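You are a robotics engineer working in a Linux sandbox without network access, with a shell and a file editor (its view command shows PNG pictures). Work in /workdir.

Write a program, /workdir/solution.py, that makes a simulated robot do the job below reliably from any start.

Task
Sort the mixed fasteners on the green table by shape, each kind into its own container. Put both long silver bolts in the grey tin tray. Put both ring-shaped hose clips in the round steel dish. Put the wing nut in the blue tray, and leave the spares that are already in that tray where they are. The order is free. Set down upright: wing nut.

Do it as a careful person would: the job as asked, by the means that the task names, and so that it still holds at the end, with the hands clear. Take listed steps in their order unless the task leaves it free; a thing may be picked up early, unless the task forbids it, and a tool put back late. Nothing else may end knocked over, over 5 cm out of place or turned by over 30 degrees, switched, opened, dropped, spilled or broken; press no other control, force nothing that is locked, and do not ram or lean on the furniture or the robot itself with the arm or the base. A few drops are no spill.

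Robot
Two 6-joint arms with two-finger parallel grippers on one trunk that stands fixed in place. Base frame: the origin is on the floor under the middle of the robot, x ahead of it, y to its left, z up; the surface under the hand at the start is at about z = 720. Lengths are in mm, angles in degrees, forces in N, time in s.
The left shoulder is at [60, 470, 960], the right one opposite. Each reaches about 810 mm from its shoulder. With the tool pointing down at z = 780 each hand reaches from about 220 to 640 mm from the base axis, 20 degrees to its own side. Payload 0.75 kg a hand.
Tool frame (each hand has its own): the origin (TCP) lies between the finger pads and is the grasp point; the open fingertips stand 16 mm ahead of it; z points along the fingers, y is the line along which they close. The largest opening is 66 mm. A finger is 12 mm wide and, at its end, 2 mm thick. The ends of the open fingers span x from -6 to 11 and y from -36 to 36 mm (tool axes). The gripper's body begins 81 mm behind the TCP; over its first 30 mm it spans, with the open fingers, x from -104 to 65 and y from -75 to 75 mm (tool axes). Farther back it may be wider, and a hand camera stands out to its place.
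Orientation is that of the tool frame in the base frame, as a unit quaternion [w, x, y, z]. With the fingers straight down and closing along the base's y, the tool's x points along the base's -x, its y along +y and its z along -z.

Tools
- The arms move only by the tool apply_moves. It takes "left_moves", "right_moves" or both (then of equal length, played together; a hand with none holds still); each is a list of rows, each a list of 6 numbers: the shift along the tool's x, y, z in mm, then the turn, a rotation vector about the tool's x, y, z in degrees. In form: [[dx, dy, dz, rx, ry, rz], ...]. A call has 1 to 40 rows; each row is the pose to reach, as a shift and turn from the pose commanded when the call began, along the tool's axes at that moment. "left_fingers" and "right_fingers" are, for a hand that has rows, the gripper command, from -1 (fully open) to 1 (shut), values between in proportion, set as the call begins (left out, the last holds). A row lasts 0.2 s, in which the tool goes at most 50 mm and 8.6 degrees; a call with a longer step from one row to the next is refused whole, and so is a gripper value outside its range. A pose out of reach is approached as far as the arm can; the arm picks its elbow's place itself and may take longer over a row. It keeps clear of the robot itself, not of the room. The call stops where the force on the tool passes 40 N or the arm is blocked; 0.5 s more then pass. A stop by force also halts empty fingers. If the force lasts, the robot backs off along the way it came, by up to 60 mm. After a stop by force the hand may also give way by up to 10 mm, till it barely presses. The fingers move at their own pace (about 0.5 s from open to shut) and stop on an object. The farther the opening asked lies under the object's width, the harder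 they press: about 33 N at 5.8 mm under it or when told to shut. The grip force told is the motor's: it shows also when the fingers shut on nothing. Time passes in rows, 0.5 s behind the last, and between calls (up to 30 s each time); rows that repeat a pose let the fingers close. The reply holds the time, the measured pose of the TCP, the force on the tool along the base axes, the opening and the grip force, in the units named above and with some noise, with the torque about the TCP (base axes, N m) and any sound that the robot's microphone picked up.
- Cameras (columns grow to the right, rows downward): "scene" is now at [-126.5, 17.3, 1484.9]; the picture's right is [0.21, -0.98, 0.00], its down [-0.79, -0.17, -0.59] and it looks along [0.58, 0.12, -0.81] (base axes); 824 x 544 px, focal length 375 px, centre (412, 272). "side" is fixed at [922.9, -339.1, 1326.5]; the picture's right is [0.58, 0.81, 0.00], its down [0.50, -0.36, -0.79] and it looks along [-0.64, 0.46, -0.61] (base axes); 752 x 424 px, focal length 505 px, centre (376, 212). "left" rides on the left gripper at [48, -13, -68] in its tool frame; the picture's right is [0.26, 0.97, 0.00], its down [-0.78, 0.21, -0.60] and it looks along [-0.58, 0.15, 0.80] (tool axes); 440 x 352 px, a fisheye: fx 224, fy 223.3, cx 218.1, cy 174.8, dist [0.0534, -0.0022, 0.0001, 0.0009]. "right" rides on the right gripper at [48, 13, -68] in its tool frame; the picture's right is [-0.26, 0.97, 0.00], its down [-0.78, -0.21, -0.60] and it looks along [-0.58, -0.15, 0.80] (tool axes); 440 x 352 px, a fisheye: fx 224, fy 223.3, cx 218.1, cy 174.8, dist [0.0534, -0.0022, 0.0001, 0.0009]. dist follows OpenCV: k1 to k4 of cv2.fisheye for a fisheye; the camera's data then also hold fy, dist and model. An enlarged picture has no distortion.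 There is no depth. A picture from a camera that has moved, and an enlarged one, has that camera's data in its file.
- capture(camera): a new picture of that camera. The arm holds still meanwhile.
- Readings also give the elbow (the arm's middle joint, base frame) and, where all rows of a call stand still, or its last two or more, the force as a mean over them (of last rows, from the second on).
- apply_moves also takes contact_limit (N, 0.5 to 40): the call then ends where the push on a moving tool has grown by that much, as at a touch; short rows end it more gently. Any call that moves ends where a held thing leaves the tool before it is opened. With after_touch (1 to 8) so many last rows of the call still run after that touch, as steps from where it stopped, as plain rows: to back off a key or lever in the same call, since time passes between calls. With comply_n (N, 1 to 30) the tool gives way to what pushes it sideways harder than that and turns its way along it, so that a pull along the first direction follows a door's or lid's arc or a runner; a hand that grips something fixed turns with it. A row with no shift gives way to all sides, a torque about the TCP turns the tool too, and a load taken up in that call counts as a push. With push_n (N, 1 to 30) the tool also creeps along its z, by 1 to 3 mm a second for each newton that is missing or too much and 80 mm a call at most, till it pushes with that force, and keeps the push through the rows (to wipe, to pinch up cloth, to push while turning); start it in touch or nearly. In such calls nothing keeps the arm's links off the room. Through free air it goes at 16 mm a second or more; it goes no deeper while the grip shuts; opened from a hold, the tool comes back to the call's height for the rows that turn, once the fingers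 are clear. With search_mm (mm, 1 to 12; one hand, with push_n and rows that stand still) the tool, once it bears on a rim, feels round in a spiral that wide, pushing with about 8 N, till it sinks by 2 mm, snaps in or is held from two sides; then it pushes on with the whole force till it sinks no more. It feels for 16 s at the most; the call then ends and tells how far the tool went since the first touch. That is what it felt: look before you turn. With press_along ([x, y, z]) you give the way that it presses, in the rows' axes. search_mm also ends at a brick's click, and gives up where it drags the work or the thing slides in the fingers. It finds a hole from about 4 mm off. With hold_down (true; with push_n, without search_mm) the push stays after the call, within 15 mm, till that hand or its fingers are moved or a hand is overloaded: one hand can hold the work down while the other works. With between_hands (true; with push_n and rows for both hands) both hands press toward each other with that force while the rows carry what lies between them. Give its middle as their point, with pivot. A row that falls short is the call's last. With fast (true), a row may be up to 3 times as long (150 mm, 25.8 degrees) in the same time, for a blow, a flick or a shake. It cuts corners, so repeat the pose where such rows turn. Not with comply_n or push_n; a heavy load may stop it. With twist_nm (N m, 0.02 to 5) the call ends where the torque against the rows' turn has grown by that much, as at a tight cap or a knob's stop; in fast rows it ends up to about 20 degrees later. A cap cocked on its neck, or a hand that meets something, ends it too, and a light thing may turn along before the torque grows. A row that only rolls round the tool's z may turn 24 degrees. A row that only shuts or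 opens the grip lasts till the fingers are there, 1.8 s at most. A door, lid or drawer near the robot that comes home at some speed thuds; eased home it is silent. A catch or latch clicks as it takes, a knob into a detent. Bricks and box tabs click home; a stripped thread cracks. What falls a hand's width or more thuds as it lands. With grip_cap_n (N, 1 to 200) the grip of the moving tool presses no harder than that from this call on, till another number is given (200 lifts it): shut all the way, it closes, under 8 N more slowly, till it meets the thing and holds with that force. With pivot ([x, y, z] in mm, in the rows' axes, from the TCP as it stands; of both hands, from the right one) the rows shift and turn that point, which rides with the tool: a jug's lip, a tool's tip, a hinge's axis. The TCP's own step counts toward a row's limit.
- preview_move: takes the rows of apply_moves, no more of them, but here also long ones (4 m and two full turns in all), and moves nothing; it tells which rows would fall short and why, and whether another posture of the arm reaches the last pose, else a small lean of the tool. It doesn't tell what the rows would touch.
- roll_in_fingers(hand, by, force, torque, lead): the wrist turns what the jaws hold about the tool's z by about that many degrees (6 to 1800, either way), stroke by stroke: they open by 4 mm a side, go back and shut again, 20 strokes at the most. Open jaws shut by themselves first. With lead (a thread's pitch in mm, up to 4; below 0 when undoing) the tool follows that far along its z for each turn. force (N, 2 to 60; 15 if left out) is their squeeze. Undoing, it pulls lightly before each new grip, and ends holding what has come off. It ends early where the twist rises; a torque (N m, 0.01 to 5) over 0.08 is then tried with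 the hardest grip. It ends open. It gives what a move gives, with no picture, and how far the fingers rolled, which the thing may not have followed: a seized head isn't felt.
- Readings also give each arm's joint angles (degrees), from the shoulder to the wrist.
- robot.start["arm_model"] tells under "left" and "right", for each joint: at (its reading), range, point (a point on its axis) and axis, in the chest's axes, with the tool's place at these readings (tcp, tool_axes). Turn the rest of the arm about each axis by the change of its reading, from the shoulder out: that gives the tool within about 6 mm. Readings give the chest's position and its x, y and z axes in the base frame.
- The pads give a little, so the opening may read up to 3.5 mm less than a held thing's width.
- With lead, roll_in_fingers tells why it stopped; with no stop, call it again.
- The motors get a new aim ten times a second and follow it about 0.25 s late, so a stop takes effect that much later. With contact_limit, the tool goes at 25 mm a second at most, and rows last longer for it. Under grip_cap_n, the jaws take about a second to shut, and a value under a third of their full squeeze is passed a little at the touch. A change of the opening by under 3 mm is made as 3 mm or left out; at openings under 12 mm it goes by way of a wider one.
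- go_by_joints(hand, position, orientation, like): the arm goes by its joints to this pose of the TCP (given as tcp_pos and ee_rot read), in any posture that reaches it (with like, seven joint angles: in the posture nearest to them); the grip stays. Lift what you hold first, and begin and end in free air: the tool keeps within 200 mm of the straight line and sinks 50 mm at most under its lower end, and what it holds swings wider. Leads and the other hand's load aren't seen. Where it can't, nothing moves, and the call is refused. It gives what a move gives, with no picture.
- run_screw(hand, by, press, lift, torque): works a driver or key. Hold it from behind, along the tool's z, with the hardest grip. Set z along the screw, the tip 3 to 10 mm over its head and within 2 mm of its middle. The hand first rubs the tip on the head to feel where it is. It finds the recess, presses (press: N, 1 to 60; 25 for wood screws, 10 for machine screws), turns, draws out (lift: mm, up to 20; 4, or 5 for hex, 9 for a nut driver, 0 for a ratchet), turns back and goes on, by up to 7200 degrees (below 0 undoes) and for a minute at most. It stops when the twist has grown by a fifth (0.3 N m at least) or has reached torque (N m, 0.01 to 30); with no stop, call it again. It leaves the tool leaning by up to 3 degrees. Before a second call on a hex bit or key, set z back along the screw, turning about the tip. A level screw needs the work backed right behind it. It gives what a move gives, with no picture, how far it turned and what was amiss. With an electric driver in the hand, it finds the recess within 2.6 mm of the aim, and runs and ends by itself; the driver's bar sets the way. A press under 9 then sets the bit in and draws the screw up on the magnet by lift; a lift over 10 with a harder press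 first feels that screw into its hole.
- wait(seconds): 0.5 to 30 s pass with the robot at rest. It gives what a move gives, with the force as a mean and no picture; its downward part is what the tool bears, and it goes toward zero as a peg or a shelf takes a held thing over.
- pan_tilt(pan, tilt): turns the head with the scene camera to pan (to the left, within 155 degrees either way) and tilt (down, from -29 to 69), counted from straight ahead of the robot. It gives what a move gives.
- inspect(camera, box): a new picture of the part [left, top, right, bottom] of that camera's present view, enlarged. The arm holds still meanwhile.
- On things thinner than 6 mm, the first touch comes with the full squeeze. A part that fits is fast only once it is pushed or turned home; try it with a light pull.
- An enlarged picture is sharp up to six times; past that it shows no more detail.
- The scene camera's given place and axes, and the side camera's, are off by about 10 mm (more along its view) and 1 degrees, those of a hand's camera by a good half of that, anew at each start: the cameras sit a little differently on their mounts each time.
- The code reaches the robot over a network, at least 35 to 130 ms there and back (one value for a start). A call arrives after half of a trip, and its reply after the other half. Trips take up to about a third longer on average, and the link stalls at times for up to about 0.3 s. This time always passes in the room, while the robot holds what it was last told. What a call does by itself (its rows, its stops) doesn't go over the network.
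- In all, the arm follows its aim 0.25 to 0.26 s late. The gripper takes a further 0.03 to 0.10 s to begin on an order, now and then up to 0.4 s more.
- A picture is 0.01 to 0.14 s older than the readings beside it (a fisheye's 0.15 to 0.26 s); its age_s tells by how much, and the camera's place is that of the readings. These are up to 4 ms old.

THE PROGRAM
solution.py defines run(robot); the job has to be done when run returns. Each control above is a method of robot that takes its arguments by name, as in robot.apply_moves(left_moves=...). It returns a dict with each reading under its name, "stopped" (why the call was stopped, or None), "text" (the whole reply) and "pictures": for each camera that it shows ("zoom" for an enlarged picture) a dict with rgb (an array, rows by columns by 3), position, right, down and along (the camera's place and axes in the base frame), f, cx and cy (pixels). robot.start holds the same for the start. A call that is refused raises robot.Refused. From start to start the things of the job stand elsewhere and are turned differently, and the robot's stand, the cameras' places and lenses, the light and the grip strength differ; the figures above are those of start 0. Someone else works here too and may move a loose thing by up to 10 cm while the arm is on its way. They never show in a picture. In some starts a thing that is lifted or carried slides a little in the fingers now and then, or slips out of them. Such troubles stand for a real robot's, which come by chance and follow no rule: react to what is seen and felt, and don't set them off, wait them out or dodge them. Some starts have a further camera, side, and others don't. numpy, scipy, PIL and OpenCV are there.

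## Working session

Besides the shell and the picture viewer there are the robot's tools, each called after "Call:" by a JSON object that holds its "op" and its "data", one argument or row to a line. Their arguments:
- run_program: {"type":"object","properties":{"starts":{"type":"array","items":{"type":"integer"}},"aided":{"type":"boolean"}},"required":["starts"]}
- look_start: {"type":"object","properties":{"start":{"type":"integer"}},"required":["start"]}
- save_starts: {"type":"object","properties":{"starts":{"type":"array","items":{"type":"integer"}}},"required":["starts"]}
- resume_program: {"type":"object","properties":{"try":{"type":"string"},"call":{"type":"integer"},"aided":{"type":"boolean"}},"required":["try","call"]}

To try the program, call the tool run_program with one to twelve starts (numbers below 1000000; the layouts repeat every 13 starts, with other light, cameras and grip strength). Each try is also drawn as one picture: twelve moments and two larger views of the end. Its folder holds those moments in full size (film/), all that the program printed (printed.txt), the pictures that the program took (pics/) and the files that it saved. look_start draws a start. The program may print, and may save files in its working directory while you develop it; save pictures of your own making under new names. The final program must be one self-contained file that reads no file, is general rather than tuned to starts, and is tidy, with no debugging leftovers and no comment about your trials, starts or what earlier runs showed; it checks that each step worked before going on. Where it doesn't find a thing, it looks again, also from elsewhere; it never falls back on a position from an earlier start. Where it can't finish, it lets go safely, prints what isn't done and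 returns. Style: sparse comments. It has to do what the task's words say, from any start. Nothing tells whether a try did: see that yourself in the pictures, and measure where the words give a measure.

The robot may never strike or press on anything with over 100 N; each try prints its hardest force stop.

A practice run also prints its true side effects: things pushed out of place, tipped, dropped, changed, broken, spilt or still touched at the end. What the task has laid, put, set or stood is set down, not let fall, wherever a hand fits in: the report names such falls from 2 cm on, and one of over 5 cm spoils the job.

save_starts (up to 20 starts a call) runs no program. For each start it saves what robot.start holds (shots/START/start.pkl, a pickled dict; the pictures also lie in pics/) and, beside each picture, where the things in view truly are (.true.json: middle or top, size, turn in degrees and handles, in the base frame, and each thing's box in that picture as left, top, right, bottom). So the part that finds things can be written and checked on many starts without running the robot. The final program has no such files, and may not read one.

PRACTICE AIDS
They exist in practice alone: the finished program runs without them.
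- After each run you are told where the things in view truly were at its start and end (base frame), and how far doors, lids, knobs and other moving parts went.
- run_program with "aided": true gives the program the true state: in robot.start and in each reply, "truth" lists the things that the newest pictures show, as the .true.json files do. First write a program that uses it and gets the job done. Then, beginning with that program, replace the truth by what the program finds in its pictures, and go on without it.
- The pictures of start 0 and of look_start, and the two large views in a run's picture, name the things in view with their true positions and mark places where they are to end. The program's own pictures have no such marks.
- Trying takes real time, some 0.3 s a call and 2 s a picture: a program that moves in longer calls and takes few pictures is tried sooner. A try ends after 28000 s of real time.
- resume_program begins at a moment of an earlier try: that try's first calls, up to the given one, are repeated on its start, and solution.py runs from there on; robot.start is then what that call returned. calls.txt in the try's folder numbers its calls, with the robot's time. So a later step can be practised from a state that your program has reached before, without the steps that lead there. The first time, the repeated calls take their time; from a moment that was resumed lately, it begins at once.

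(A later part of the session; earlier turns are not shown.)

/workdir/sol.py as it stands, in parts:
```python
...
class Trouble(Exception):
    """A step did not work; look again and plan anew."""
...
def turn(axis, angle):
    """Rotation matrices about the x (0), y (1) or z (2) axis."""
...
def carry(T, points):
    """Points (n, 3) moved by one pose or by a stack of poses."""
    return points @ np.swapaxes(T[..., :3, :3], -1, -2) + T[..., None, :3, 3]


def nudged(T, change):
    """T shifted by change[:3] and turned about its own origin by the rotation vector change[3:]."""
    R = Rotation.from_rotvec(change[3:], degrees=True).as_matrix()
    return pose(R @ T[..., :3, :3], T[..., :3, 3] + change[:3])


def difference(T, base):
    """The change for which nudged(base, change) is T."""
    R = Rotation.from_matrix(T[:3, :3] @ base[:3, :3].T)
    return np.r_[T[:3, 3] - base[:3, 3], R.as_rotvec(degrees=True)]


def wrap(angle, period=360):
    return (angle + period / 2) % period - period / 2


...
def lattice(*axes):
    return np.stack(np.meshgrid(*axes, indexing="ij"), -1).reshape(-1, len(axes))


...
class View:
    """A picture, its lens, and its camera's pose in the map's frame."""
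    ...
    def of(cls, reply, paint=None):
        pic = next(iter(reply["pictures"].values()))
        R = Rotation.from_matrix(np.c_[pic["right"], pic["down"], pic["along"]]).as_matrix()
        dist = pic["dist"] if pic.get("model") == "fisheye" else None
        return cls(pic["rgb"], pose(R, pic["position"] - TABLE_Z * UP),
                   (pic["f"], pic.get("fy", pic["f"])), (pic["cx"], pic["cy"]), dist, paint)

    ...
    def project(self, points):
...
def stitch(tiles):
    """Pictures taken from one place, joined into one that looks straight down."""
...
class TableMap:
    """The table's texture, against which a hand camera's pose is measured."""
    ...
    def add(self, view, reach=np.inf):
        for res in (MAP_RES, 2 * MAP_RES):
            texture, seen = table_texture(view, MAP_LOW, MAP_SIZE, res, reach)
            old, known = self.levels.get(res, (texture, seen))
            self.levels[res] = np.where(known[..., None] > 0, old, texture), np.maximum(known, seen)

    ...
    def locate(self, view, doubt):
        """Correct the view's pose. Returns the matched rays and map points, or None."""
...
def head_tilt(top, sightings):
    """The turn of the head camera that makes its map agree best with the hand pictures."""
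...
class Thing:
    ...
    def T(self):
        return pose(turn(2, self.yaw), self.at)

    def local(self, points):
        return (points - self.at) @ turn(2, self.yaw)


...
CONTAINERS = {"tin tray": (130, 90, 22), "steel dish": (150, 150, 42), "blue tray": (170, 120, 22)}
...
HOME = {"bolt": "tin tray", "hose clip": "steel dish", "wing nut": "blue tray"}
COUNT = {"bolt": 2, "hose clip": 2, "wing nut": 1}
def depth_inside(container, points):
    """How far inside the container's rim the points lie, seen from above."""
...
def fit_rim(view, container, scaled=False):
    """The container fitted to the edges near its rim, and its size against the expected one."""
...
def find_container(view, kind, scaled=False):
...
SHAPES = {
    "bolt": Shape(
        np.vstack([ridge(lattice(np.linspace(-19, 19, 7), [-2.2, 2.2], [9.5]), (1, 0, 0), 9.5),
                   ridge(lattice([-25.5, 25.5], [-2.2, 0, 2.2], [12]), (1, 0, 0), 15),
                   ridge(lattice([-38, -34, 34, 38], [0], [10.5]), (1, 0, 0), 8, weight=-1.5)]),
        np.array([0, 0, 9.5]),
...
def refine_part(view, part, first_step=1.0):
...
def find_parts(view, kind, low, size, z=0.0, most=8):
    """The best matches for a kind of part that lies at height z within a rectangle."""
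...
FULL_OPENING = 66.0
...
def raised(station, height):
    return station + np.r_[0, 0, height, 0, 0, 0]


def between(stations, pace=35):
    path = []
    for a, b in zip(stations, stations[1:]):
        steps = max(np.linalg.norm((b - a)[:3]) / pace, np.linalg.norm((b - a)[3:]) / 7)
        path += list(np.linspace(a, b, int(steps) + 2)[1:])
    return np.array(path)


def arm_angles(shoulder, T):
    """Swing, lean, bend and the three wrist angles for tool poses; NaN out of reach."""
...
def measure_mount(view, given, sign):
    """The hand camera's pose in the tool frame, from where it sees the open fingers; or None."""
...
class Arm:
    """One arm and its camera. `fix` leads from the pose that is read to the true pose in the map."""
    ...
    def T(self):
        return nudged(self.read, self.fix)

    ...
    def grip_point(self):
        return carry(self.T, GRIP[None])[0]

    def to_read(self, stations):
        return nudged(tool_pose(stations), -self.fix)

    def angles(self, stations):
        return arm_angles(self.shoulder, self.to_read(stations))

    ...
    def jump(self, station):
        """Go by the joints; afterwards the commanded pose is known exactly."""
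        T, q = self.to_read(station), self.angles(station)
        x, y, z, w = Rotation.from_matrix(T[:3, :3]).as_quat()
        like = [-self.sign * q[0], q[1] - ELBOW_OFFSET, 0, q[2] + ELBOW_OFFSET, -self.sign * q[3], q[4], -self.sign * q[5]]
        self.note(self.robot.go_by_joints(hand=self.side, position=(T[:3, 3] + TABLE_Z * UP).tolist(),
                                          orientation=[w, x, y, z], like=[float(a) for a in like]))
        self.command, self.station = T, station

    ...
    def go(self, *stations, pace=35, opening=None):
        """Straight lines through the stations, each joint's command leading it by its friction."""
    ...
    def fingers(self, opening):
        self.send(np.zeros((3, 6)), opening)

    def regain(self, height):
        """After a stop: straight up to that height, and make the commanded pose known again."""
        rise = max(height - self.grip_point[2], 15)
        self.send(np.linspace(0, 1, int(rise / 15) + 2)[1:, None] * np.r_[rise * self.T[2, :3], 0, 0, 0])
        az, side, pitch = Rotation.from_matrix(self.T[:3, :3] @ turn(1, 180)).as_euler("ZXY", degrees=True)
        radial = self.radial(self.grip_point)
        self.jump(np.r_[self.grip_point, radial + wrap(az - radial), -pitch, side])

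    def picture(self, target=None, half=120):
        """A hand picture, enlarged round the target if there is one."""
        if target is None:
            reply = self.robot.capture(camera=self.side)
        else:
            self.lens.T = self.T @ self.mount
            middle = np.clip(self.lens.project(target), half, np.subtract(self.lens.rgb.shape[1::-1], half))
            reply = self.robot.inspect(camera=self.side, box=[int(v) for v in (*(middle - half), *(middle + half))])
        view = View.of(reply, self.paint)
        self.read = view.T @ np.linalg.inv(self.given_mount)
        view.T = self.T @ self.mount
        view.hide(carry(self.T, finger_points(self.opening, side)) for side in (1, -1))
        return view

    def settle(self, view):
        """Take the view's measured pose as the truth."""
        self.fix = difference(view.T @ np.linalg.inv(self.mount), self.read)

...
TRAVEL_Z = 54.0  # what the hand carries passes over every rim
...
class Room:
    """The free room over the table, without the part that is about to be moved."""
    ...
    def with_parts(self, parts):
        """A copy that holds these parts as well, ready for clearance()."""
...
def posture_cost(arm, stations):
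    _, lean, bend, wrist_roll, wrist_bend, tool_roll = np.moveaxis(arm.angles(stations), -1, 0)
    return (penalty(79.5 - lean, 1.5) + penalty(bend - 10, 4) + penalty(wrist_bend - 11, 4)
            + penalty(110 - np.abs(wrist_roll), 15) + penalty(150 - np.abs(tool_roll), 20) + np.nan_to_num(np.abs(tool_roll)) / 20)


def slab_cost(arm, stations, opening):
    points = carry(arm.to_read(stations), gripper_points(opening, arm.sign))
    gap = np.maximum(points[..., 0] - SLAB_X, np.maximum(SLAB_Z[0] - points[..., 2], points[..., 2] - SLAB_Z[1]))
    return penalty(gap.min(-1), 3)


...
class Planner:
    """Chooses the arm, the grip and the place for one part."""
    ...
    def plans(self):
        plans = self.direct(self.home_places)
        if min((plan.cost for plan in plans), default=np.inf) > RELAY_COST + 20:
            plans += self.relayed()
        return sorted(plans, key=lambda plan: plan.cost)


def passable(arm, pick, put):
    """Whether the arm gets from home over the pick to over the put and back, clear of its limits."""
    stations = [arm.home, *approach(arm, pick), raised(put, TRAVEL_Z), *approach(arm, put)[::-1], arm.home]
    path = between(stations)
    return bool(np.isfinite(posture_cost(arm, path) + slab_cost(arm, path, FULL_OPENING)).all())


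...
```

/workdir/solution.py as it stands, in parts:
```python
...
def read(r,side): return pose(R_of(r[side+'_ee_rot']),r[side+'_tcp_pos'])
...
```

```bash
cd /workdir && python3 - <<'E'
s=open('src/e_plan.py').read()
a=s.index('def passable')
s=s[:a]+'''def passable(arm, pick, put):
    """Whether the arm gets down to the pick, across and up from the put, clear of its limits."""
    path = between([raised(pick, HIGH_Z), raised(pick, TRAVEL_Z), raised(put, TRAVEL_Z), raised(put, HIGH_Z)])
    return bool(np.isfinite(posture_cost(arm, path) + slab_cost(arm, path, 40)).all())
'''
s=s.replace("SLAB_X,","HIGH_Z = 130.0\nSLAB_X,",1)
open('src/e_plan.py','w').write(s)
s=open('src/d_arm.py').read()
s=s.replace('''        T, q = self.to_read(station), self.angles(station)
''','''        T, q = self.to_read(station), self.angles(station)
        self.rising = (q > arm_angles(self.shoulder, self.read)).astype(int)
''')
open('src/d_arm.py','w').write(s)
E
cat > src/f_job.py <<'E'

# ---------------------------------------------------------------- the job

SEARCH_LOW, SEARCH_SIZE = (170, -400), (520, 820)
FAR_SCORE = {"bolt": 0.74, "hose clip": 0.52, "wing nut": 0.62}
NEAR_SCORE = {"bolt": 0.72, "hose clip": 0.55, "wing nut": 0.64}
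MOST_ROUNDS = 22


class Job:
    def __init__(self, robot):
        self.robot = robot
        self.arms = [Arm(robot, side) for side in ("left", "right")]
        self.map = TableMap()
        self.boxes = self.head = self.top = None
        self.containers, self.laid, self.loose = {}, [], []

    # ---- seeing

    def overview(self):
        for arm in self.arms:
            self.retire(arm)
        if self.boxes is None:
            self.robot.pan_tilt(pan=0, tilt=54)
            wide = View.of(self.robot.capture(camera="scene"))
            corners = lattice([-150, 150], [-160, 160], [0])
            patches = [wide.project(middle + corners * 1.0) for middle in lattice([340, 620], [-300, 0, 300], [0])]
            self.boxes = [[int(v) for v in (*uv.min(0), *uv.max(0))] for uv in patches]
        top = stitch([View.of(self.robot.inspect(camera="scene", box=box)) for box in self.boxes])
        if self.head is not None:
            top.T = self.head
        return top

    def sight_table(self, arm):
        """Calibrate a hand camera on its fingers and the map. Returns its view and the matches."""
        for x, y, z, az in ((340, 130, 170, -40), (330, 60, 150, -50), (370, 200, 190, -60), (320, 150, 120, -20)):
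            arm.jump(np.array([x, y * arm.sign, z, az * arm.sign, 0, 0.0]))
            arm.fingers(FULL_OPENING)
            view = arm.picture()
            mount = measure_mount(view, arm.given_mount, arm.sign)
            match = None if mount is None else self.map.locate(view, 70)
            if match:
                arm.mount, arm.paint = mount, view.paint
                self.retire(arm)
                return view, match
        raise Trouble(f"the {arm.side} hand's camera does not recognise the table")

    def calibrate(self):
        top = self.overview()
        self.map.add(top)
        sights = [self.sight_table(arm) for arm in self.arms]
        top.T = nudged(top.T, np.r_[0, 0, 0, head_tilt(top, [(view.T, *match) for view, match in sights]), 0])
        fits = [find_container(top, kind, scaled=True) for kind in CONTAINERS]
        top.T[2, 3] /= np.median([scale for container, scale in fits if container] or [1.0])
        self.head, self.map = top.T, TableMap()
        self.map.add(top)
        for arm, (view, _) in zip(self.arms, sights):
            self.map.locate(view, 45)
            arm.settle(view)

    def look(self, arm, target, doubt):
        """A close picture of the target; the hand's true pose is measured on the way."""
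        view = arm.picture(target)
        if self.map.locate(view, doubt):
            arm.settle(view)
        elif doubt > 12:
            wide = arm.picture()
            if not self.map.locate(wide, doubt):
                raise Trouble("the hand's camera does not recognise the table")
            arm.settle(wide)
            view.T = wide.T
        return view

    def survey(self):
        self.top = top = self.overview()
        for kind in CONTAINERS:
            self.containers[kind] = find_container(top, kind)[0]
        self.loose = []
        for kind in COUNT:
            parts = [part for part in find_parts(top, kind, SEARCH_LOW, SEARCH_SIZE) if part.score > FAR_SCORE[kind]
                     and all(depth_inside(c, part.at) < 0 for c in self.containers.values())]
            self.loose += parts[:COUNT[kind] - sum(part.kind == kind for part in self.laid)]

    # ---- moving

    def retire(self, arm):
        if arm.station is not None and arm.command is None:
            arm.regain(HIGH_Z)
        elif arm.station is not None and arm.station[2] < HIGH_Z:
            arm.go(raised(arm.station, HIGH_Z - arm.station[2]))
        if arm.station is not arm.home:
            arm.jump(arm.home)

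    def find_again(self, arm, part):
        view = self.look(arm, part.at, 24)
        found = find_parts(view, part.kind, part.at[:2] - 45, (90, 90), part.at[2], most=2)
        if not found or found[0].score < NEAR_SCORE[part.kind]:
            raise Trouble(f"the {part.kind} is not where it was")
        yaw = part.yaw + wrap(found[0].yaw - part.yaw, SHAPES[part.kind].period)
        if np.linalg.norm(found[0].at - part.at) > 8 or abs(yaw - part.yaw) > 20:
            raise Trouble(f"the {part.kind} has been moved")
        return replace(found[0], yaw=yaw)

    def take(self, part, plan):
        """Grip the part and lift it. Returns the station at which it was gripped."""
        arm, grip = plan.arm, plan.grip
        arm.jump(raised(plan.pick, HIGH_Z))
        arm.go(raised(plan.pick, TRAVEL_Z), opening=grip.opening)
        seen = self.find_again(arm, part)
        station = plan.pick + np.r_[seen.at - part.at, seen.yaw - part.yaw, 0, 0]
        arm.go(raised(station, TRAVEL_Z), raised(station, 18), pace=14)
        height, sink = 18, 0.0
        for _ in range(7):
            closer = refine_part(self.look(arm, seen.at, 8), seen)
            if closer.score < NEAR_SCORE[part.kind] - 0.15:
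                raise Trouble(f"the {part.kind} is not between the fingers")
            station[:3] += closer.at - seen.at
            seen = replace(seen, at=closer.at)
            ahead, aside, above = (arm.grip_point - station[:3]) @ turn(2, station[3])
            if height == 0 and abs(ahead) < 2.6 and abs(aside) < 4 and above < 2.2:
                break
            sink += above if height == 0 and above > 2.2 else 0
            over = raised(station, max(height, 7))
            height = 0 if max(abs(ahead), abs(aside)) < 6 or height < 18 else 17
            arm.go(over, raised(station, height - sink), pace=7)
        else:
            raise Trouble(f"the hand does not settle over the {part.kind}")
        arm.fingers(0)
        gripped = np.r_[station[:2], arm.grip_point[2], station[3:]]
        if not holds(arm, grip):
            arm.fingers(grip.opening)
            raise Trouble(f"the fingers did not get the {part.kind}")
        arm.go(raised(station, TRAVEL_Z), pace=14)
        return gripped

    def lay(self, arm, station, opening):
        """Lower what the hand holds till it stands, and let go."""
        target = station[:3] * (1, 1, 0)
        arm.go(raised(station, TRAVEL_Z), raised(station, 14), pace=12)
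        self.look(arm, target, 8)
        sink = 1.0
        arm.go(raised(station, 14), raised(station, -sink), pace=5)
        for _ in range(2):
            self.look(arm, target, 8)
            above = arm.grip_point[2] - station[2]
            if above < 1.0:
                break
            sink += min(above + 0.5, 4)
            arm.go(raised(station, -sink))
        arm.fingers(opening)
        arm.go(raised(station, 24), pace=6)
        arm.go(raised(station, TRAVEL_Z), opening=min(opening + 20, FULL_OPENING))

    def transfer(self, part, plan):
        arm, grip = plan.arm, plan.grip
        gripped = self.take(part, plan)
        put = plan.put.copy()
        if gripped[5] == 0:
            put[2] += gripped[2] - plan.pick[2]
        try:
            arm.go(raised(put, TRAVEL_Z))
            view = self.look(arm, plan.spot.at, 24)
            if not holds(arm, grip):
                raise Trouble(f"the {part.kind} has slipped out")
            home = self.containers[HOME[part.kind]]
            seen = fit_rim(view, home)[0]
            if plan.spot.at[2] > 0 and (seen.score < 0.3 or np.linalg.norm(seen.at - home.at) > 7):
                raise Trouble(f"the {home.kind} has been moved")
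        except Trouble:
            if holds(arm, grip):
                if arm.command is None:
                    arm.regain(TRAVEL_Z)
                arm.go(raised(gripped, TRAVEL_Z))
                self.look(arm, part.at, 24)
                self.lay(arm, gripped, grip.release)
            raise
        self.lay(arm, put, grip.release)
        self.look(arm, plan.spot.at, 8)
        if plan.spot.at[2] > 0:
            self.laid.append(replace(plan.spot, at=home.local(plan.spot.at), yaw=plan.spot.yaw - home.yaw))

    def choose(self):
        laid = [replace(part, at=carry(self.containers[HOME[part.kind]].T, part.at[None])[0],
                        yaw=part.yaw + self.containers[HOME[part.kind]].yaw) for part in self.laid]
        empty = Room(self.top, self.containers, self.loose + laid)
        options = []
        for part in self.loose:
            room = empty.with_parts([other for other in self.loose + laid if other is not part])
            first = COUNT[part.kind] - sum(other.kind == part.kind for other in laid) > 1
            options += [(plan.cost, part, plan) for plan in
                        Planner(self.arms, room, part, self.containers[HOME[part.kind]], first).plans()[:1]]
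        return min(options, key=lambda option: option[0])[1:] if options else (None, None)

    def work(self):
        self.calibrate()
        for _ in range(MOST_ROUNDS):
            self.survey()
            part, plan = self.choose()
            if part is None:
                break
            try:
                self.transfer(part, plan)
            except Trouble as trouble:
                print(f"{trouble}; looking again")


def holds(arm, grip):
    return -4 < arm.opening - grip.width < 3


def run(robot):
    Job(robot).work()
E
python3 - <<'E'
s=open('/workdir/src/d_arm.py').read()
s=s.replace('''        self.read = view.T @ np.linalg.inv(self.given_mount)
        view.T = self.T @ self.mount
''','''        self.read = view.read = view.T @ np.linalg.inv(self.given_mount)
        view.T = self.T @ self.mount
''').replace("difference(view.T @ np.linalg.inv(self.mount), self.read)","difference(view.T @ np.linalg.inv(self.mount), view.read)")
open('/workdir/src/d_arm.py','w').write(s)
E
cat > src/z_dev.py <<'E'

# ================= DEV ONLY
import pickle, time, traceback
np.set_printoptions(precision=1, suppress=True, linewidth=200)
LOG = []
OUT = []
def say(*a):
    OUT.append(' '.join(str(x) for x in a))
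def vd(v): return dict(rgb=cv2.imencode('.png', np.clip(v.rgb,0,255).astype(np.uint8))[1], T=v.T.copy(), f=v.f, centre=v.centre+.5, dist=v.dist, paint=v.paint, hidden=np.packbits(v.hidden))
class Spy:
    def __init__(s, r): s.r=r; s.start=r.start; s.Refused=r.Refused; s.n=0; s.truth=None; s.clock=0
    def __getattr__(s, name):
        f=getattr(s.r,name)
        def call(**kw):
            r=f(**kw); s.n+=1
            if 'truth' in r and r['pictures']: s.truth=r['truth']
            s.clock=r.get('clock',s.clock)
            odd=[l for l in r['text'].split('\n') if not l.startswith(('clock','left','right','chest','head')) ] if not r['pictures'] else []
            if odd or r.get('stopped'): say('  !',s.n,name,r.get('stopped'),odd)
            return r
        return call
def wrapm(cls,name,post):
    orig=getattr(cls,name)
    def f(self,*a,**k):
        r=orig(self,*a,**k); post(self,r,*a,**k); return r
    setattr(cls,name,f)
_look=Job.look
def look(self,arm,target,doubt):
    fix=arm.fix.copy(); rd=arm.read.copy(); v=_look(self,arm,target,doubt)
    st=arm.station; e=(arm.grip_point-st[:3])@turn(2,st[3])
    say('   look',self.robot.n,'z%.0f'%st[2],'err',e,'dfix',arm.fix-fix if (arm.fix!=fix).any() else 'NOREG','w%.1f'%arm.opening)
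    LOG.append(('look',arm.side,vd(v),arm.T,arm.opening,target,self.robot.truth)); return v
Job.look=look
wrapm(Job,'survey',lambda s,r:(say('survey',s.robot.n,'t%.0f'%s.robot.clock,[(p.kind[:4],p.at[:2].round(),round(p.score,2)) for p in s.loose]),LOG.append(('top',vd(s.top),dict(s.containers),list(s.loose),list(s.laid)))))
wrapm(Job,'choose',lambda s,r:r[0] and say(' plan',r[0].kind,r[1].arm.side,'%.0f'%r[1].cost,r[1].pick.round(),r[1].put.round()))
wrapm(Job,'calibrate',lambda s,r:say('cal',[(a.fix,difference(a.mount,a.given_mount)[:3]) for a in s.arms]))
wrapm(Arm,'fingers',lambda s,r,o:say('   fingers',o,'->%.1f'%s.opening))
_run=run
def run(robot):
    t0=time.time()
    global print
    import builtins
    print=lambda *a:(say('>>',*a),builtins.print(*a))
    try: _run(Spy(robot))
    except Exception: say(traceback.format_exc()); builtins.print(traceback.format_exc()[-600:])
    say('real %.0f'%(time.time()-t0))
    open('dev.txt','w').write('\n'.join(OUT)+'\n'); pickle.dump(LOG,open('dev.pkl','wb'))
E
cat > build.sh <<'E'
#!/bin/bash
# build.sh -> sol.py (clean); build.sh dev -> solution.py with logging; build.sh final -> clean solution.py
cd /workdir; cat src/[a-h]_*.py > sol.py
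[ "$1" = dev ] && cat sol.py src/z_dev.py > solution.py
[ "$1" = final ] && cp sol.py solution.py
python3 -m py_compile sol.py
E
./build.sh dev
```

```text
(no output)
```

Call:
{"op": "run_program", "data": {
  "starts": [0],
  "aided": true
}}

```text
start 0: the program crashed; ended at 495 s after 454 calls; force stops 19, the hardest at 43 N; side effects: stock wing nut tipped; hose clip tipped; hose clip is still touched; hose clip was dropped, not set down; hose clip was let fall 11 cm into its place; picture: runs/007_start0/film.png
truly, at the start (base frame, mm): bolt middle [330.0, 65.0, 729.0], turned -72.0 degrees; tin scrap tray middle [449.0, -108.0, 731.0], turned -15.0 degrees; bolt middle [470.0, 35.0, 729.0], turned 180.0 degrees; hose clip middle [304.0, 246.0, 726.0], turned -118.0 degrees; steel parts dish middle [433.0, 237.0, 741.0], turned 89.0 degrees; hose clip middle [460.0, 100.0, 726.0], turned 65.0 degrees; wing nut middle [265.0, 62.0, 730.0], turned -146.0 degrees; blue spares tray middle [624.0, 133.0, 731.0], turned -114.0 degrees; spark plug middle [582.0, -68.0, 728.0], turned 160.0 degrees; clear glass fuse middle [565.0, -190.0, 723.0], turned 110.0 degrees; blown glass fuse middle [595.0, -150.0, 723.0], turned 55.0 degrees; spare fibre washer middle [589.0, 261.0, 720.0], turned -106.0 degrees; multimeter dial middle [618.0, 485.0, 751.0], turned to -0.0 degrees (shut -48.0, open 48.0); black test probe middle [625.0, 385.0, 725.0], turned -180.0 degrees; copper wire reel middle [653.0, -47.0, 744.0], turned 100.0 degrees; pink multimeter middle [615.0, 485.0, 738.0], turned 90.0 degrees
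truly, at the end (base frame, mm): bolt middle [470.0, -114.0, 731.0], turned -132.0 degrees; tin scrap tray middle [447.0, -105.0, 731.0], turned -15.0 degrees; bolt middle [470.0, 35.0, 729.0], turned 180.0 degrees; hose clip middle [300.0, 432.0, 1006.0], turned -118.0 degrees; steel parts dish middle [433.0, 237.0, 741.0], turned 89.0 degrees; hose clip middle [352.0, 217.0, 739.0], turned -104.0 degrees; wing nut middle [264.0, 58.0, 731.0], turned -174.0 degrees; blue spares tray middle [624.0, 133.0, 731.0], turned -114.0 degrees; spark plug middle [582.0, -68.0, 728.0], turned 160.0 degrees; spare fibre washer middle [599.0, 153.0, 722.0], turned -121.0 degrees; yellow spare coil middle [647.0, 116.0, 733.0], turned -122.0 degrees; copper wire reel middle [653.0, -47.0, 744.0], turned 100.0 degrees; blown glass fuse middle [595.0, -150.0, 723.0], turned 55.0 degrees; blue spare coil middle [673.0, 147.0, 732.0], turned 150.0 degrees; clear glass fuse middle [565.0, -190.0, 723.0], turned 110.0 degrees; flux pot lid middle [685.0, -105.0, 723.0], turned 90.0 degrees
truly, parts that move: multimeter dial turns from -48 (shut) to 48 (open) degrees: -0 at the start, -0 to -0 on the way, -0 at the end
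 on the tool passed its limit at 40 N (the readings are from after the stop); the commanded pose is now the measured one; looking again
the right arm stopped: stopped in row 5 (right hand): the force on the tool passed its limit at 40 N (the readings are from after the stop); the commanded pose is now the measured one; looking again
the right arm stopped: stopped in row 5 (right hand): the force on the tool passed its limit at 40 N (the readings are from after the stop); the commanded pose is now the measured one; looking again
the right arm stopped: stopped in row 6 (right hand): the force on the tool passed its limit at 40 N (the readings are from after the stop); the commanded pose is now the measured one; looking again
the right arm stopped: stopped in row 5 (right hand): the force on the tool passed its limit at 40 N (the readings are from after the stop); the commanded pose is now the measured one; looking again
the right arm stopped: stopped in row 6 (right hand): the force on the tool passed its limit at 40 N (the readings are from after the stop); the commanded pose is now the measured one; looking again
the right arm stopped: stopped in row 5 (right hand): the force on the tool passed its limit at 40 N (the readings are from after the stop); the commanded pose is now the measured one; looking again
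the right arm stopped: stopped in row 6 (right hand): the force on the tool passed its limit at 40 N (the readings are from after the stop); the commanded pose is now the measured one; looking again
the right arm stopped: stopped in row 6 (right hand): the force on the tool passed its limit at 40 N (the readings are from after the stop); the commanded pose is now the measured one; looking again
the right arm stopped: stopped in row 5 (right hand): the force on the tool passed its limit at 40 N (the readings are from after the stop); the commanded pose is now the measured one; looking again
Traceback (most recent call last):
  File "solution.py", line 1278, in run
    open('dev.txt','w').write('\n'.join(OUT)+'\n'); pickle.dump(LOG,open('dev.pkl','wb'))
                                                    ~~~~~~~~~~~^^^^^^^^^^^^^^^^^^^^^^^^^^
_pickle.PicklingError: Can't pickle <class '<run_path>.Thing'>: import of module '<run_path>' failed
```

```bash
cd /workdir && ls && wc -l src/*.py && cat src/a_head.py src/d_arm.py
```

```text
__pycache__
build.sh
cal.pkl
close.pkl
mont.py
pics
runs
shots
sol.py
solution.py
src
start0
t_common.py
tops.pkl
v
   91 src/a_head.py
  211 src/b_view.py
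  238 src/c_things.py
  220 src/d_arm.py
  259 src/e_plan.py
  212 src/f_job.py
   62 src/x_base.py
   80 src/x_vis.py
   47 src/z_dev.py
 1420 total
"""Sort bolts, hose clips and a wing nut into their containers.

The head camera maps the table from above. Every hand picture is matched to the table's
texture in that map, which tells where the hand truly is. The map's frame is the base frame
with the table top at z = 0. Lengths are in mm, angles in degrees.
"""
from copy import copy
from dataclasses import dataclass, replace
from functools import cached_property

import cv2
import numpy as np
from scipy import ndimage
from scipy.optimize import least_squares
from scipy.spatial.transform import Rotation

TABLE_Z = 720.0
MAP_LOW = np.array([150.0, -480.0])
MAP_SIZE = np.array([660.0, 960.0])
MAP_RES = 0.6
UP = np.array([0.0, 0.0, 1.0])


class Trouble(Exception):
    """A step did not work; look again and plan anew."""


# ---------------------------------------------------------------- geometry

def turn(axis, angle):
    """Rotation matrices about the x (0), y (1) or z (2) axis."""
    a = np.radians(np.asarray(angle, float))
    i, j = (axis + 1) % 3, (axis + 2) % 3
    R = np.zeros(a.shape + (3, 3))
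    R[..., axis, axis] = 1
    R[..., i, i] = R[..., j, j] = np.cos(a)
    R[..., j, i] = np.sin(a)
    R[..., i, j] = -np.sin(a)
    return R


def pose(R, p):
    T = np.zeros(np.broadcast_shapes(np.shape(R)[:-2], np.shape(p)[:-1]) + (4, 4))
    T[..., :3, :3], T[..., :3, 3], T[..., 3, 3] = R, p, 1
    return T


def carry(T, points):
    """Points (n, 3) moved by one pose or by a stack of poses."""
    return points @ np.swapaxes(T[..., :3, :3], -1, -2) + T[..., None, :3, 3]


def nudged(T, change):
    """T shifted by change[:3] and turned about its own origin by the rotation vector change[3:]."""
    R = Rotation.from_rotvec(change[3:], degrees=True).as_matrix()
    return pose(R @ T[..., :3, :3], T[..., :3, 3] + change[:3])


def difference(T, base):
    """The change for which nudged(base, change) is T."""
    R = Rotation.from_matrix(T[:3, :3] @ base[:3, :3].T)
    return np.r_[T[:3, 3] - base[:3, 3], R.as_rotvec(degrees=True)]


def wrap(angle, period=360):
    return (angle + period / 2) % period - period / 2


def heading(angle):
    a = np.radians(angle)
    return np.stack([np.cos(a), np.sin(a), np.zeros_like(a)], -1)


def lattice(*axes):
    return np.stack(np.meshgrid(*axes, indexing="ij"), -1).reshape(-1, len(axes))


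def plane(low, size, res, z):
    """A level grid of points: rows run along x, columns along y."""
    x, y = (low[k] + res * np.arange(int(size[k] / res), dtype=np.float32) for k in (0, 1))
    return np.stack(np.broadcast_arrays(x[:, None], y[None], np.float32(z)), -1)


def blur(image, sigma):
    return cv2.GaussianBlur(image.astype(np.float32), (0, 0), sigma)


def disc(radius):
    r = np.arange(-int(radius), int(radius) + 1)
    return (np.hypot(r[:, None], r) <= radius).astype(np.uint8)


# ---------------------------------------------------------------- arms
# A station is (x, y, z, az, tilt, side): where the point GRIP is, and how the tool is turned.

UPPER_ARM, FOREARM, HAND = 305.9, 300.0, 200.0
ELBOW_OFFSET = 11.3
GRIP = np.array([3.0, 0.0, 11.0])
FULL_OPENING = 66.0
# how far each joint rests from its command after it has fallen (first row) or risen
USUAL_LAG = np.array([[0.15, 1.4, 0.5, 0.3, 0.35, 0.2], [-0.15, -0.65, -0.3, 0.0, -0.3, -0.25]])
JOINT_SLACK = np.array([0.1, 0.15, 0.2, 0.4, 0.3, 0.5])


def tool_pose(station):
    """Fingers down and closing across the heading az; tilt swings them ahead, side to the left."""
    az, tilt, side = np.moveaxis(station[..., 3:], -1, 0)
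    R = turn(2, az) @ turn(0, side) @ turn(1, 180 - tilt)
    return pose(R, station[..., :3] - R @ GRIP)


def raised(station, height):
    return station + np.r_[0, 0, height, 0, 0, 0]


def between(stations, pace=35):
    path = []
    for a, b in zip(stations, stations[1:]):
        steps = max(np.linalg.norm((b - a)[:3]) / pace, np.linalg.norm((b - a)[3:]) / 7)
        path += list(np.linspace(a, b, int(steps) + 2)[1:])


def arm_angles(shoulder, T):
    """Swing, lean, bend and the three wrist angles for tool poses; NaN out of reach."""
    x, y, z = np.moveaxis(T[..., :3, 3] - HAND * T[..., :3, 2] - shoulder, -1, 0)
    cosine = (x * x + y * y + z * z - UPPER_ARM ** 2 - FOREARM ** 2) / (2 * UPPER_ARM * FOREARM)
    bend = np.arccos(np.where(np.abs(cosine) < 1, cosine, np.nan))
    lean = np.arctan2(np.hypot(x, y), z) - np.arctan2(FOREARM * np.sin(bend), UPPER_ARM + FOREARM * np.cos(bend))
    swing, lean, bend = np.degrees([np.arctan2(y, x), lean, bend])
    W = turn(1, -lean - bend) @ turn(2, -swing) @ T[..., :3, :3]
    wrist = np.degrees([np.arctan2(W[..., 1, 2], W[..., 0, 2]), np.arccos(np.clip(W[..., 2, 2], -1, 1)),
                        np.arctan2(W[..., 2, 1], -W[..., 2, 0])])
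    return np.stack([swing, lean, bend, *wrist], -1)


def arm_pose(shoulder, q):
    upper = turn(2, q[0]) @ turn(1, q[1])
    fore = upper @ turn(1, q[2])
    R = fore @ turn(2, q[3]) @ turn(1, q[4]) @ turn(2, q[5])
    return pose(R, shoulder + UPPER_ARM * upper[:, 2] + FOREARM * fore[:, 2] + HAND * R[:, 2])


def finger_points(opening, side, depths=(16, 8, 0, -9, -19, -31, -45, -62)):
    """Points on one finger's hull in the tool frame."""
    points = []
    for z in depths:
        half, thickness = 5.5 + 0.24 * (16 - z), min(2 + 0.4 * (16 - z), 24)
        points += [(GRIP[0] + u * half, side * (opening / 2 + v * thickness), z) for u in (-1, 1) for v in (0, 1)]
    return np.array(points)


def gripper_points(opening, sign):
    rail = lattice([-30, 30], np.linspace(-75, 75, 9), [-81])
    camera = np.vstack([lattice([42, 60], [-24 * sign, -3 * sign], [-66]), lattice([65], [-26 * sign, 0], [-81])])
    back = lattice([-104, -80, -55], [-24, 0, 24], [-92])
    return np.vstack([finger_points(opening, 1), finger_points(opening, -1), rail, camera, back])


def finger_outline(opening, sign):
    """Points on the fingers' edges as the hand camera sees them, and the edges' directions."""
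    points, directions = [], []
    for side, lower_x in ((sign, -7.3), (-sign, -4.2)):
        corners = np.array([(13.3, 12.2, -10), (8.1, 1.1, 16), (8.1, 0, 16), (-1.8, 0, 16), (lower_x, 0, -10)])
        corners = (corners + (0, opening / 2, 0)) * (1, side, 1)
        for a, b in corners[[(0, 1), (2, 3), (3, 4)], :]:
            points.append(a + (b - a) * np.linspace(0.12, 0.88, 12)[:, None])
            directions.append(np.tile((a - b) * side, (12, 1)))
    return np.vstack(points), np.vstack(directions)


def measure_mount(view, given, sign):
    """The hand camera's pose in the tool frame, from where it sees the open fingers; or None."""
    points, directions = finger_outline(FULL_OPENING, sign)
    view = View(view.rgb, given, view.f, view.centre + 0.5, view.dist, view.paint)
    light, change = np.minimum(view.light, 0.7), np.zeros(6)

    def outward(T):
        normals = np.cross(directions, points - T[:3, 3])
        return normals / np.linalg.norm(normals, axis=1, keepdims=True)

    for span in (12, 8, 4, 2, 1.2):
        steps = np.arange(-span, span + 0.01, 0.1)
        line = points[:, None] + outward(view.T)[:, None] * steps[:, None]
        profile = view.sample(light, line, np.nan)
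        rise = np.nan_to_num(profile[:, 8:] - profile[:, :-8])
        rays = (line[np.arange(len(line)), rise.argmax(1) + 4] - view.eye) @ view.T[:3, :3]

        def misfit(change):
            T = nudged(given, change)
            gaps = (rays @ T[:3, :3].T * outward(T)).sum(1)
            return np.r_[np.where(rise.max(1) > 0.06, gaps, span), change * [0.05, 0.05, 0.03, 2, 2, 2]]

        fit = least_squares(misfit, change, loss="cauchy", f_scale=span / 5)
        change, view.T = fit.x, nudged(given, fit.x)
    return view.T if np.mean(np.abs(fit.fun[:-6]) < 0.45) > 0.75 else None


class Arm:
    """One arm and its camera. `fix` leads from the pose that is read to the true pose in the map."""

    def __init__(self, robot, side):
        self.robot, self.side = robot, side
        self.sign = 1 if side == "left" else -1
        self.shoulder = np.add(robot.start["chest position"], (60, 470 * self.sign, -TABLE_Z))
        self.home = np.array([300, 430 * self.sign, 290, -10 * self.sign, 0, 0.0])
        self.fix = np.zeros(6)
        self.lag, self.rising = USUAL_LAG.copy(), np.ones(6, int)
        self.note(robot.start)
        self.lens = View.of({"pictures": {side: robot.start["pictures"][side]}})
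        self.given_mount = self.mount = np.linalg.inv(self.read) @ self.lens.T
        self.paint = None
        self.command = self.station = None

    def note(self, reply):
        w, x, y, z = reply[f"{self.side}_ee_rot"]
        self.read = pose(Rotation.from_quat([x, y, z, w]).as_matrix(), reply[f"{self.side}_tcp_pos"] - TABLE_Z * UP)
        self.opening = reply[f"{self.side}_width"]

    @property
    def T(self):
        return nudged(self.read, self.fix)

    @property
    def grip_point(self):
        return carry(self.T, GRIP[None])[0]

    def to_read(self, stations):
        return nudged(tool_pose(stations), -self.fix)

    def angles(self, stations):
        return arm_angles(self.shoulder, self.to_read(stations))

    def radial(self, points):
        """The heading from the shoulder to the points."""
        d = points[..., :2] - self.shoulder[:2]
        return np.degrees(np.arctan2(d[..., 1], d[..., 0]))

    def jump(self, station):
        """Go by the joints; afterwards the commanded pose is known exactly."""
        T, q = self.to_read(station), self.angles(station)
        self.rising = (q > arm_angles(self.shoulder, self.read)).astype(int)
        x, y, z, w = Rotation.from_matrix(T[:3, :3]).as_quat()
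        like = [-self.sign * q[0], q[1] - ELBOW_OFFSET, 0, q[2] + ELBOW_OFFSET, -self.sign * q[3], q[4], -self.sign * q[5]]
        self.note(self.robot.go_by_joints(hand=self.side, position=(T[:3, 3] + TABLE_Z * UP).tolist(),
                                          orientation=[w, x, y, z], like=[float(a) for a in like]))
        self.command, self.station = T, station

    def send(self, rows, opening=None):
        order = {f"{self.side}_moves": np.asarray(rows, float).tolist()}
        if opening is not None:
            order[f"{self.side}_fingers"] = float(np.clip(1 - 2 * opening / FULL_OPENING, -1, 1))
        reply = self.robot.apply_moves(**order)
        self.note(reply)
        return reply["stopped"] or ("out of reach" if "as far as the arm can" in reply["text"] else None)

    def go(self, *stations, pace=35, opening=None):
        """Straight lines through the stations, each joint's command leading it by its friction."""
        path = between([self.station, *stations], pace)
        wanted = self.angles(path)
        if np.isnan(wanted).any():
            raise Trouble("the way is out of reach")
        for first in range(0, len(path), 18):
            q = before = arm_angles(self.shoulder, self.read)
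            rows, back = [np.zeros(6)], np.linalg.inv(self.command)
            for want in wanted[first:first + 18]:
                moving = np.abs(want - q) > JOINT_SLACK
                self.rising, q = np.where(moving, want > q, self.rising), np.where(moving, want, q)
                order = want - self.lag[self.rising, range(6)]
                self.command = arm_pose(self.shoulder, order)
                row = difference(back @ self.command, np.eye(4))
                steps = max(np.linalg.norm((row - rows[-1])[:3]) / 48, np.linalg.norm((row - rows[-1])[3:]) / 8.3)
                rows += list(np.linspace(rows[-1], row, int(steps) + 2)[1:])
            stop = self.send(rows[1:] + rows[-1:], opening)
            if stop:
                self.command = None
                raise Trouble(f"the {self.side} arm stopped: {stop}")
            self.station = path[first:first + 18][-1]
            lag = self.lag[self.rising, range(6)]
            lag += 0.5 * (q != before) * (arm_angles(self.shoulder, self.read) - order - lag)
            self.lag[self.rising, range(6)] = lag
            self.lag = np.clip(self.lag, USUAL_LAG - 1, USUAL_LAG + 1)

    def fingers(self, opening):
        self.send(np.zeros((3, 6)), opening)

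    def regain(self, height):
        """After a stop: straight up to that height, and make the commanded pose known again."""
        rise = max(height - self.grip_point[2], 15)
        self.send(np.linspace(0, 1, int(rise / 15) + 2)[1:, None] * np.r_[rise * self.T[2, :3], 0, 0, 0])
        az, side, pitch = Rotation.from_matrix(self.T[:3, :3] @ turn(1, 180)).as_euler("ZXY", degrees=True)
        radial = self.radial(self.grip_point)
        self.jump(np.r_[self.grip_point, radial + wrap(az - radial), -pitch, side])

    def picture(self, target=None, half=120):
        """A hand picture, enlarged round the target if there is one."""
        if target is None:
            reply = self.robot.capture(camera=self.side)
        else:
            self.lens.T = self.T @ self.mount
            middle = np.clip(self.lens.project(target), half, np.subtract(self.lens.rgb.shape[1::-1], half))
            reply = self.robot.inspect(camera=self.side, box=[int(v) for v in (*(middle - half), *(middle + half))])
        view = View.of(reply, self.paint)
        self.read = view.read = view.T @ np.linalg.inv(self.given_mount)
        view.T = self.T @ self.mount
        view.hide(carry(self.T, finger_points(self.opening, side)) for side in (1, -1))
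        return view

    def settle(self, view):
        """Take the view's measured pose as the truth."""
        self.fix = difference(view.T @ np.linalg.inv(self.mount), view.read)
```

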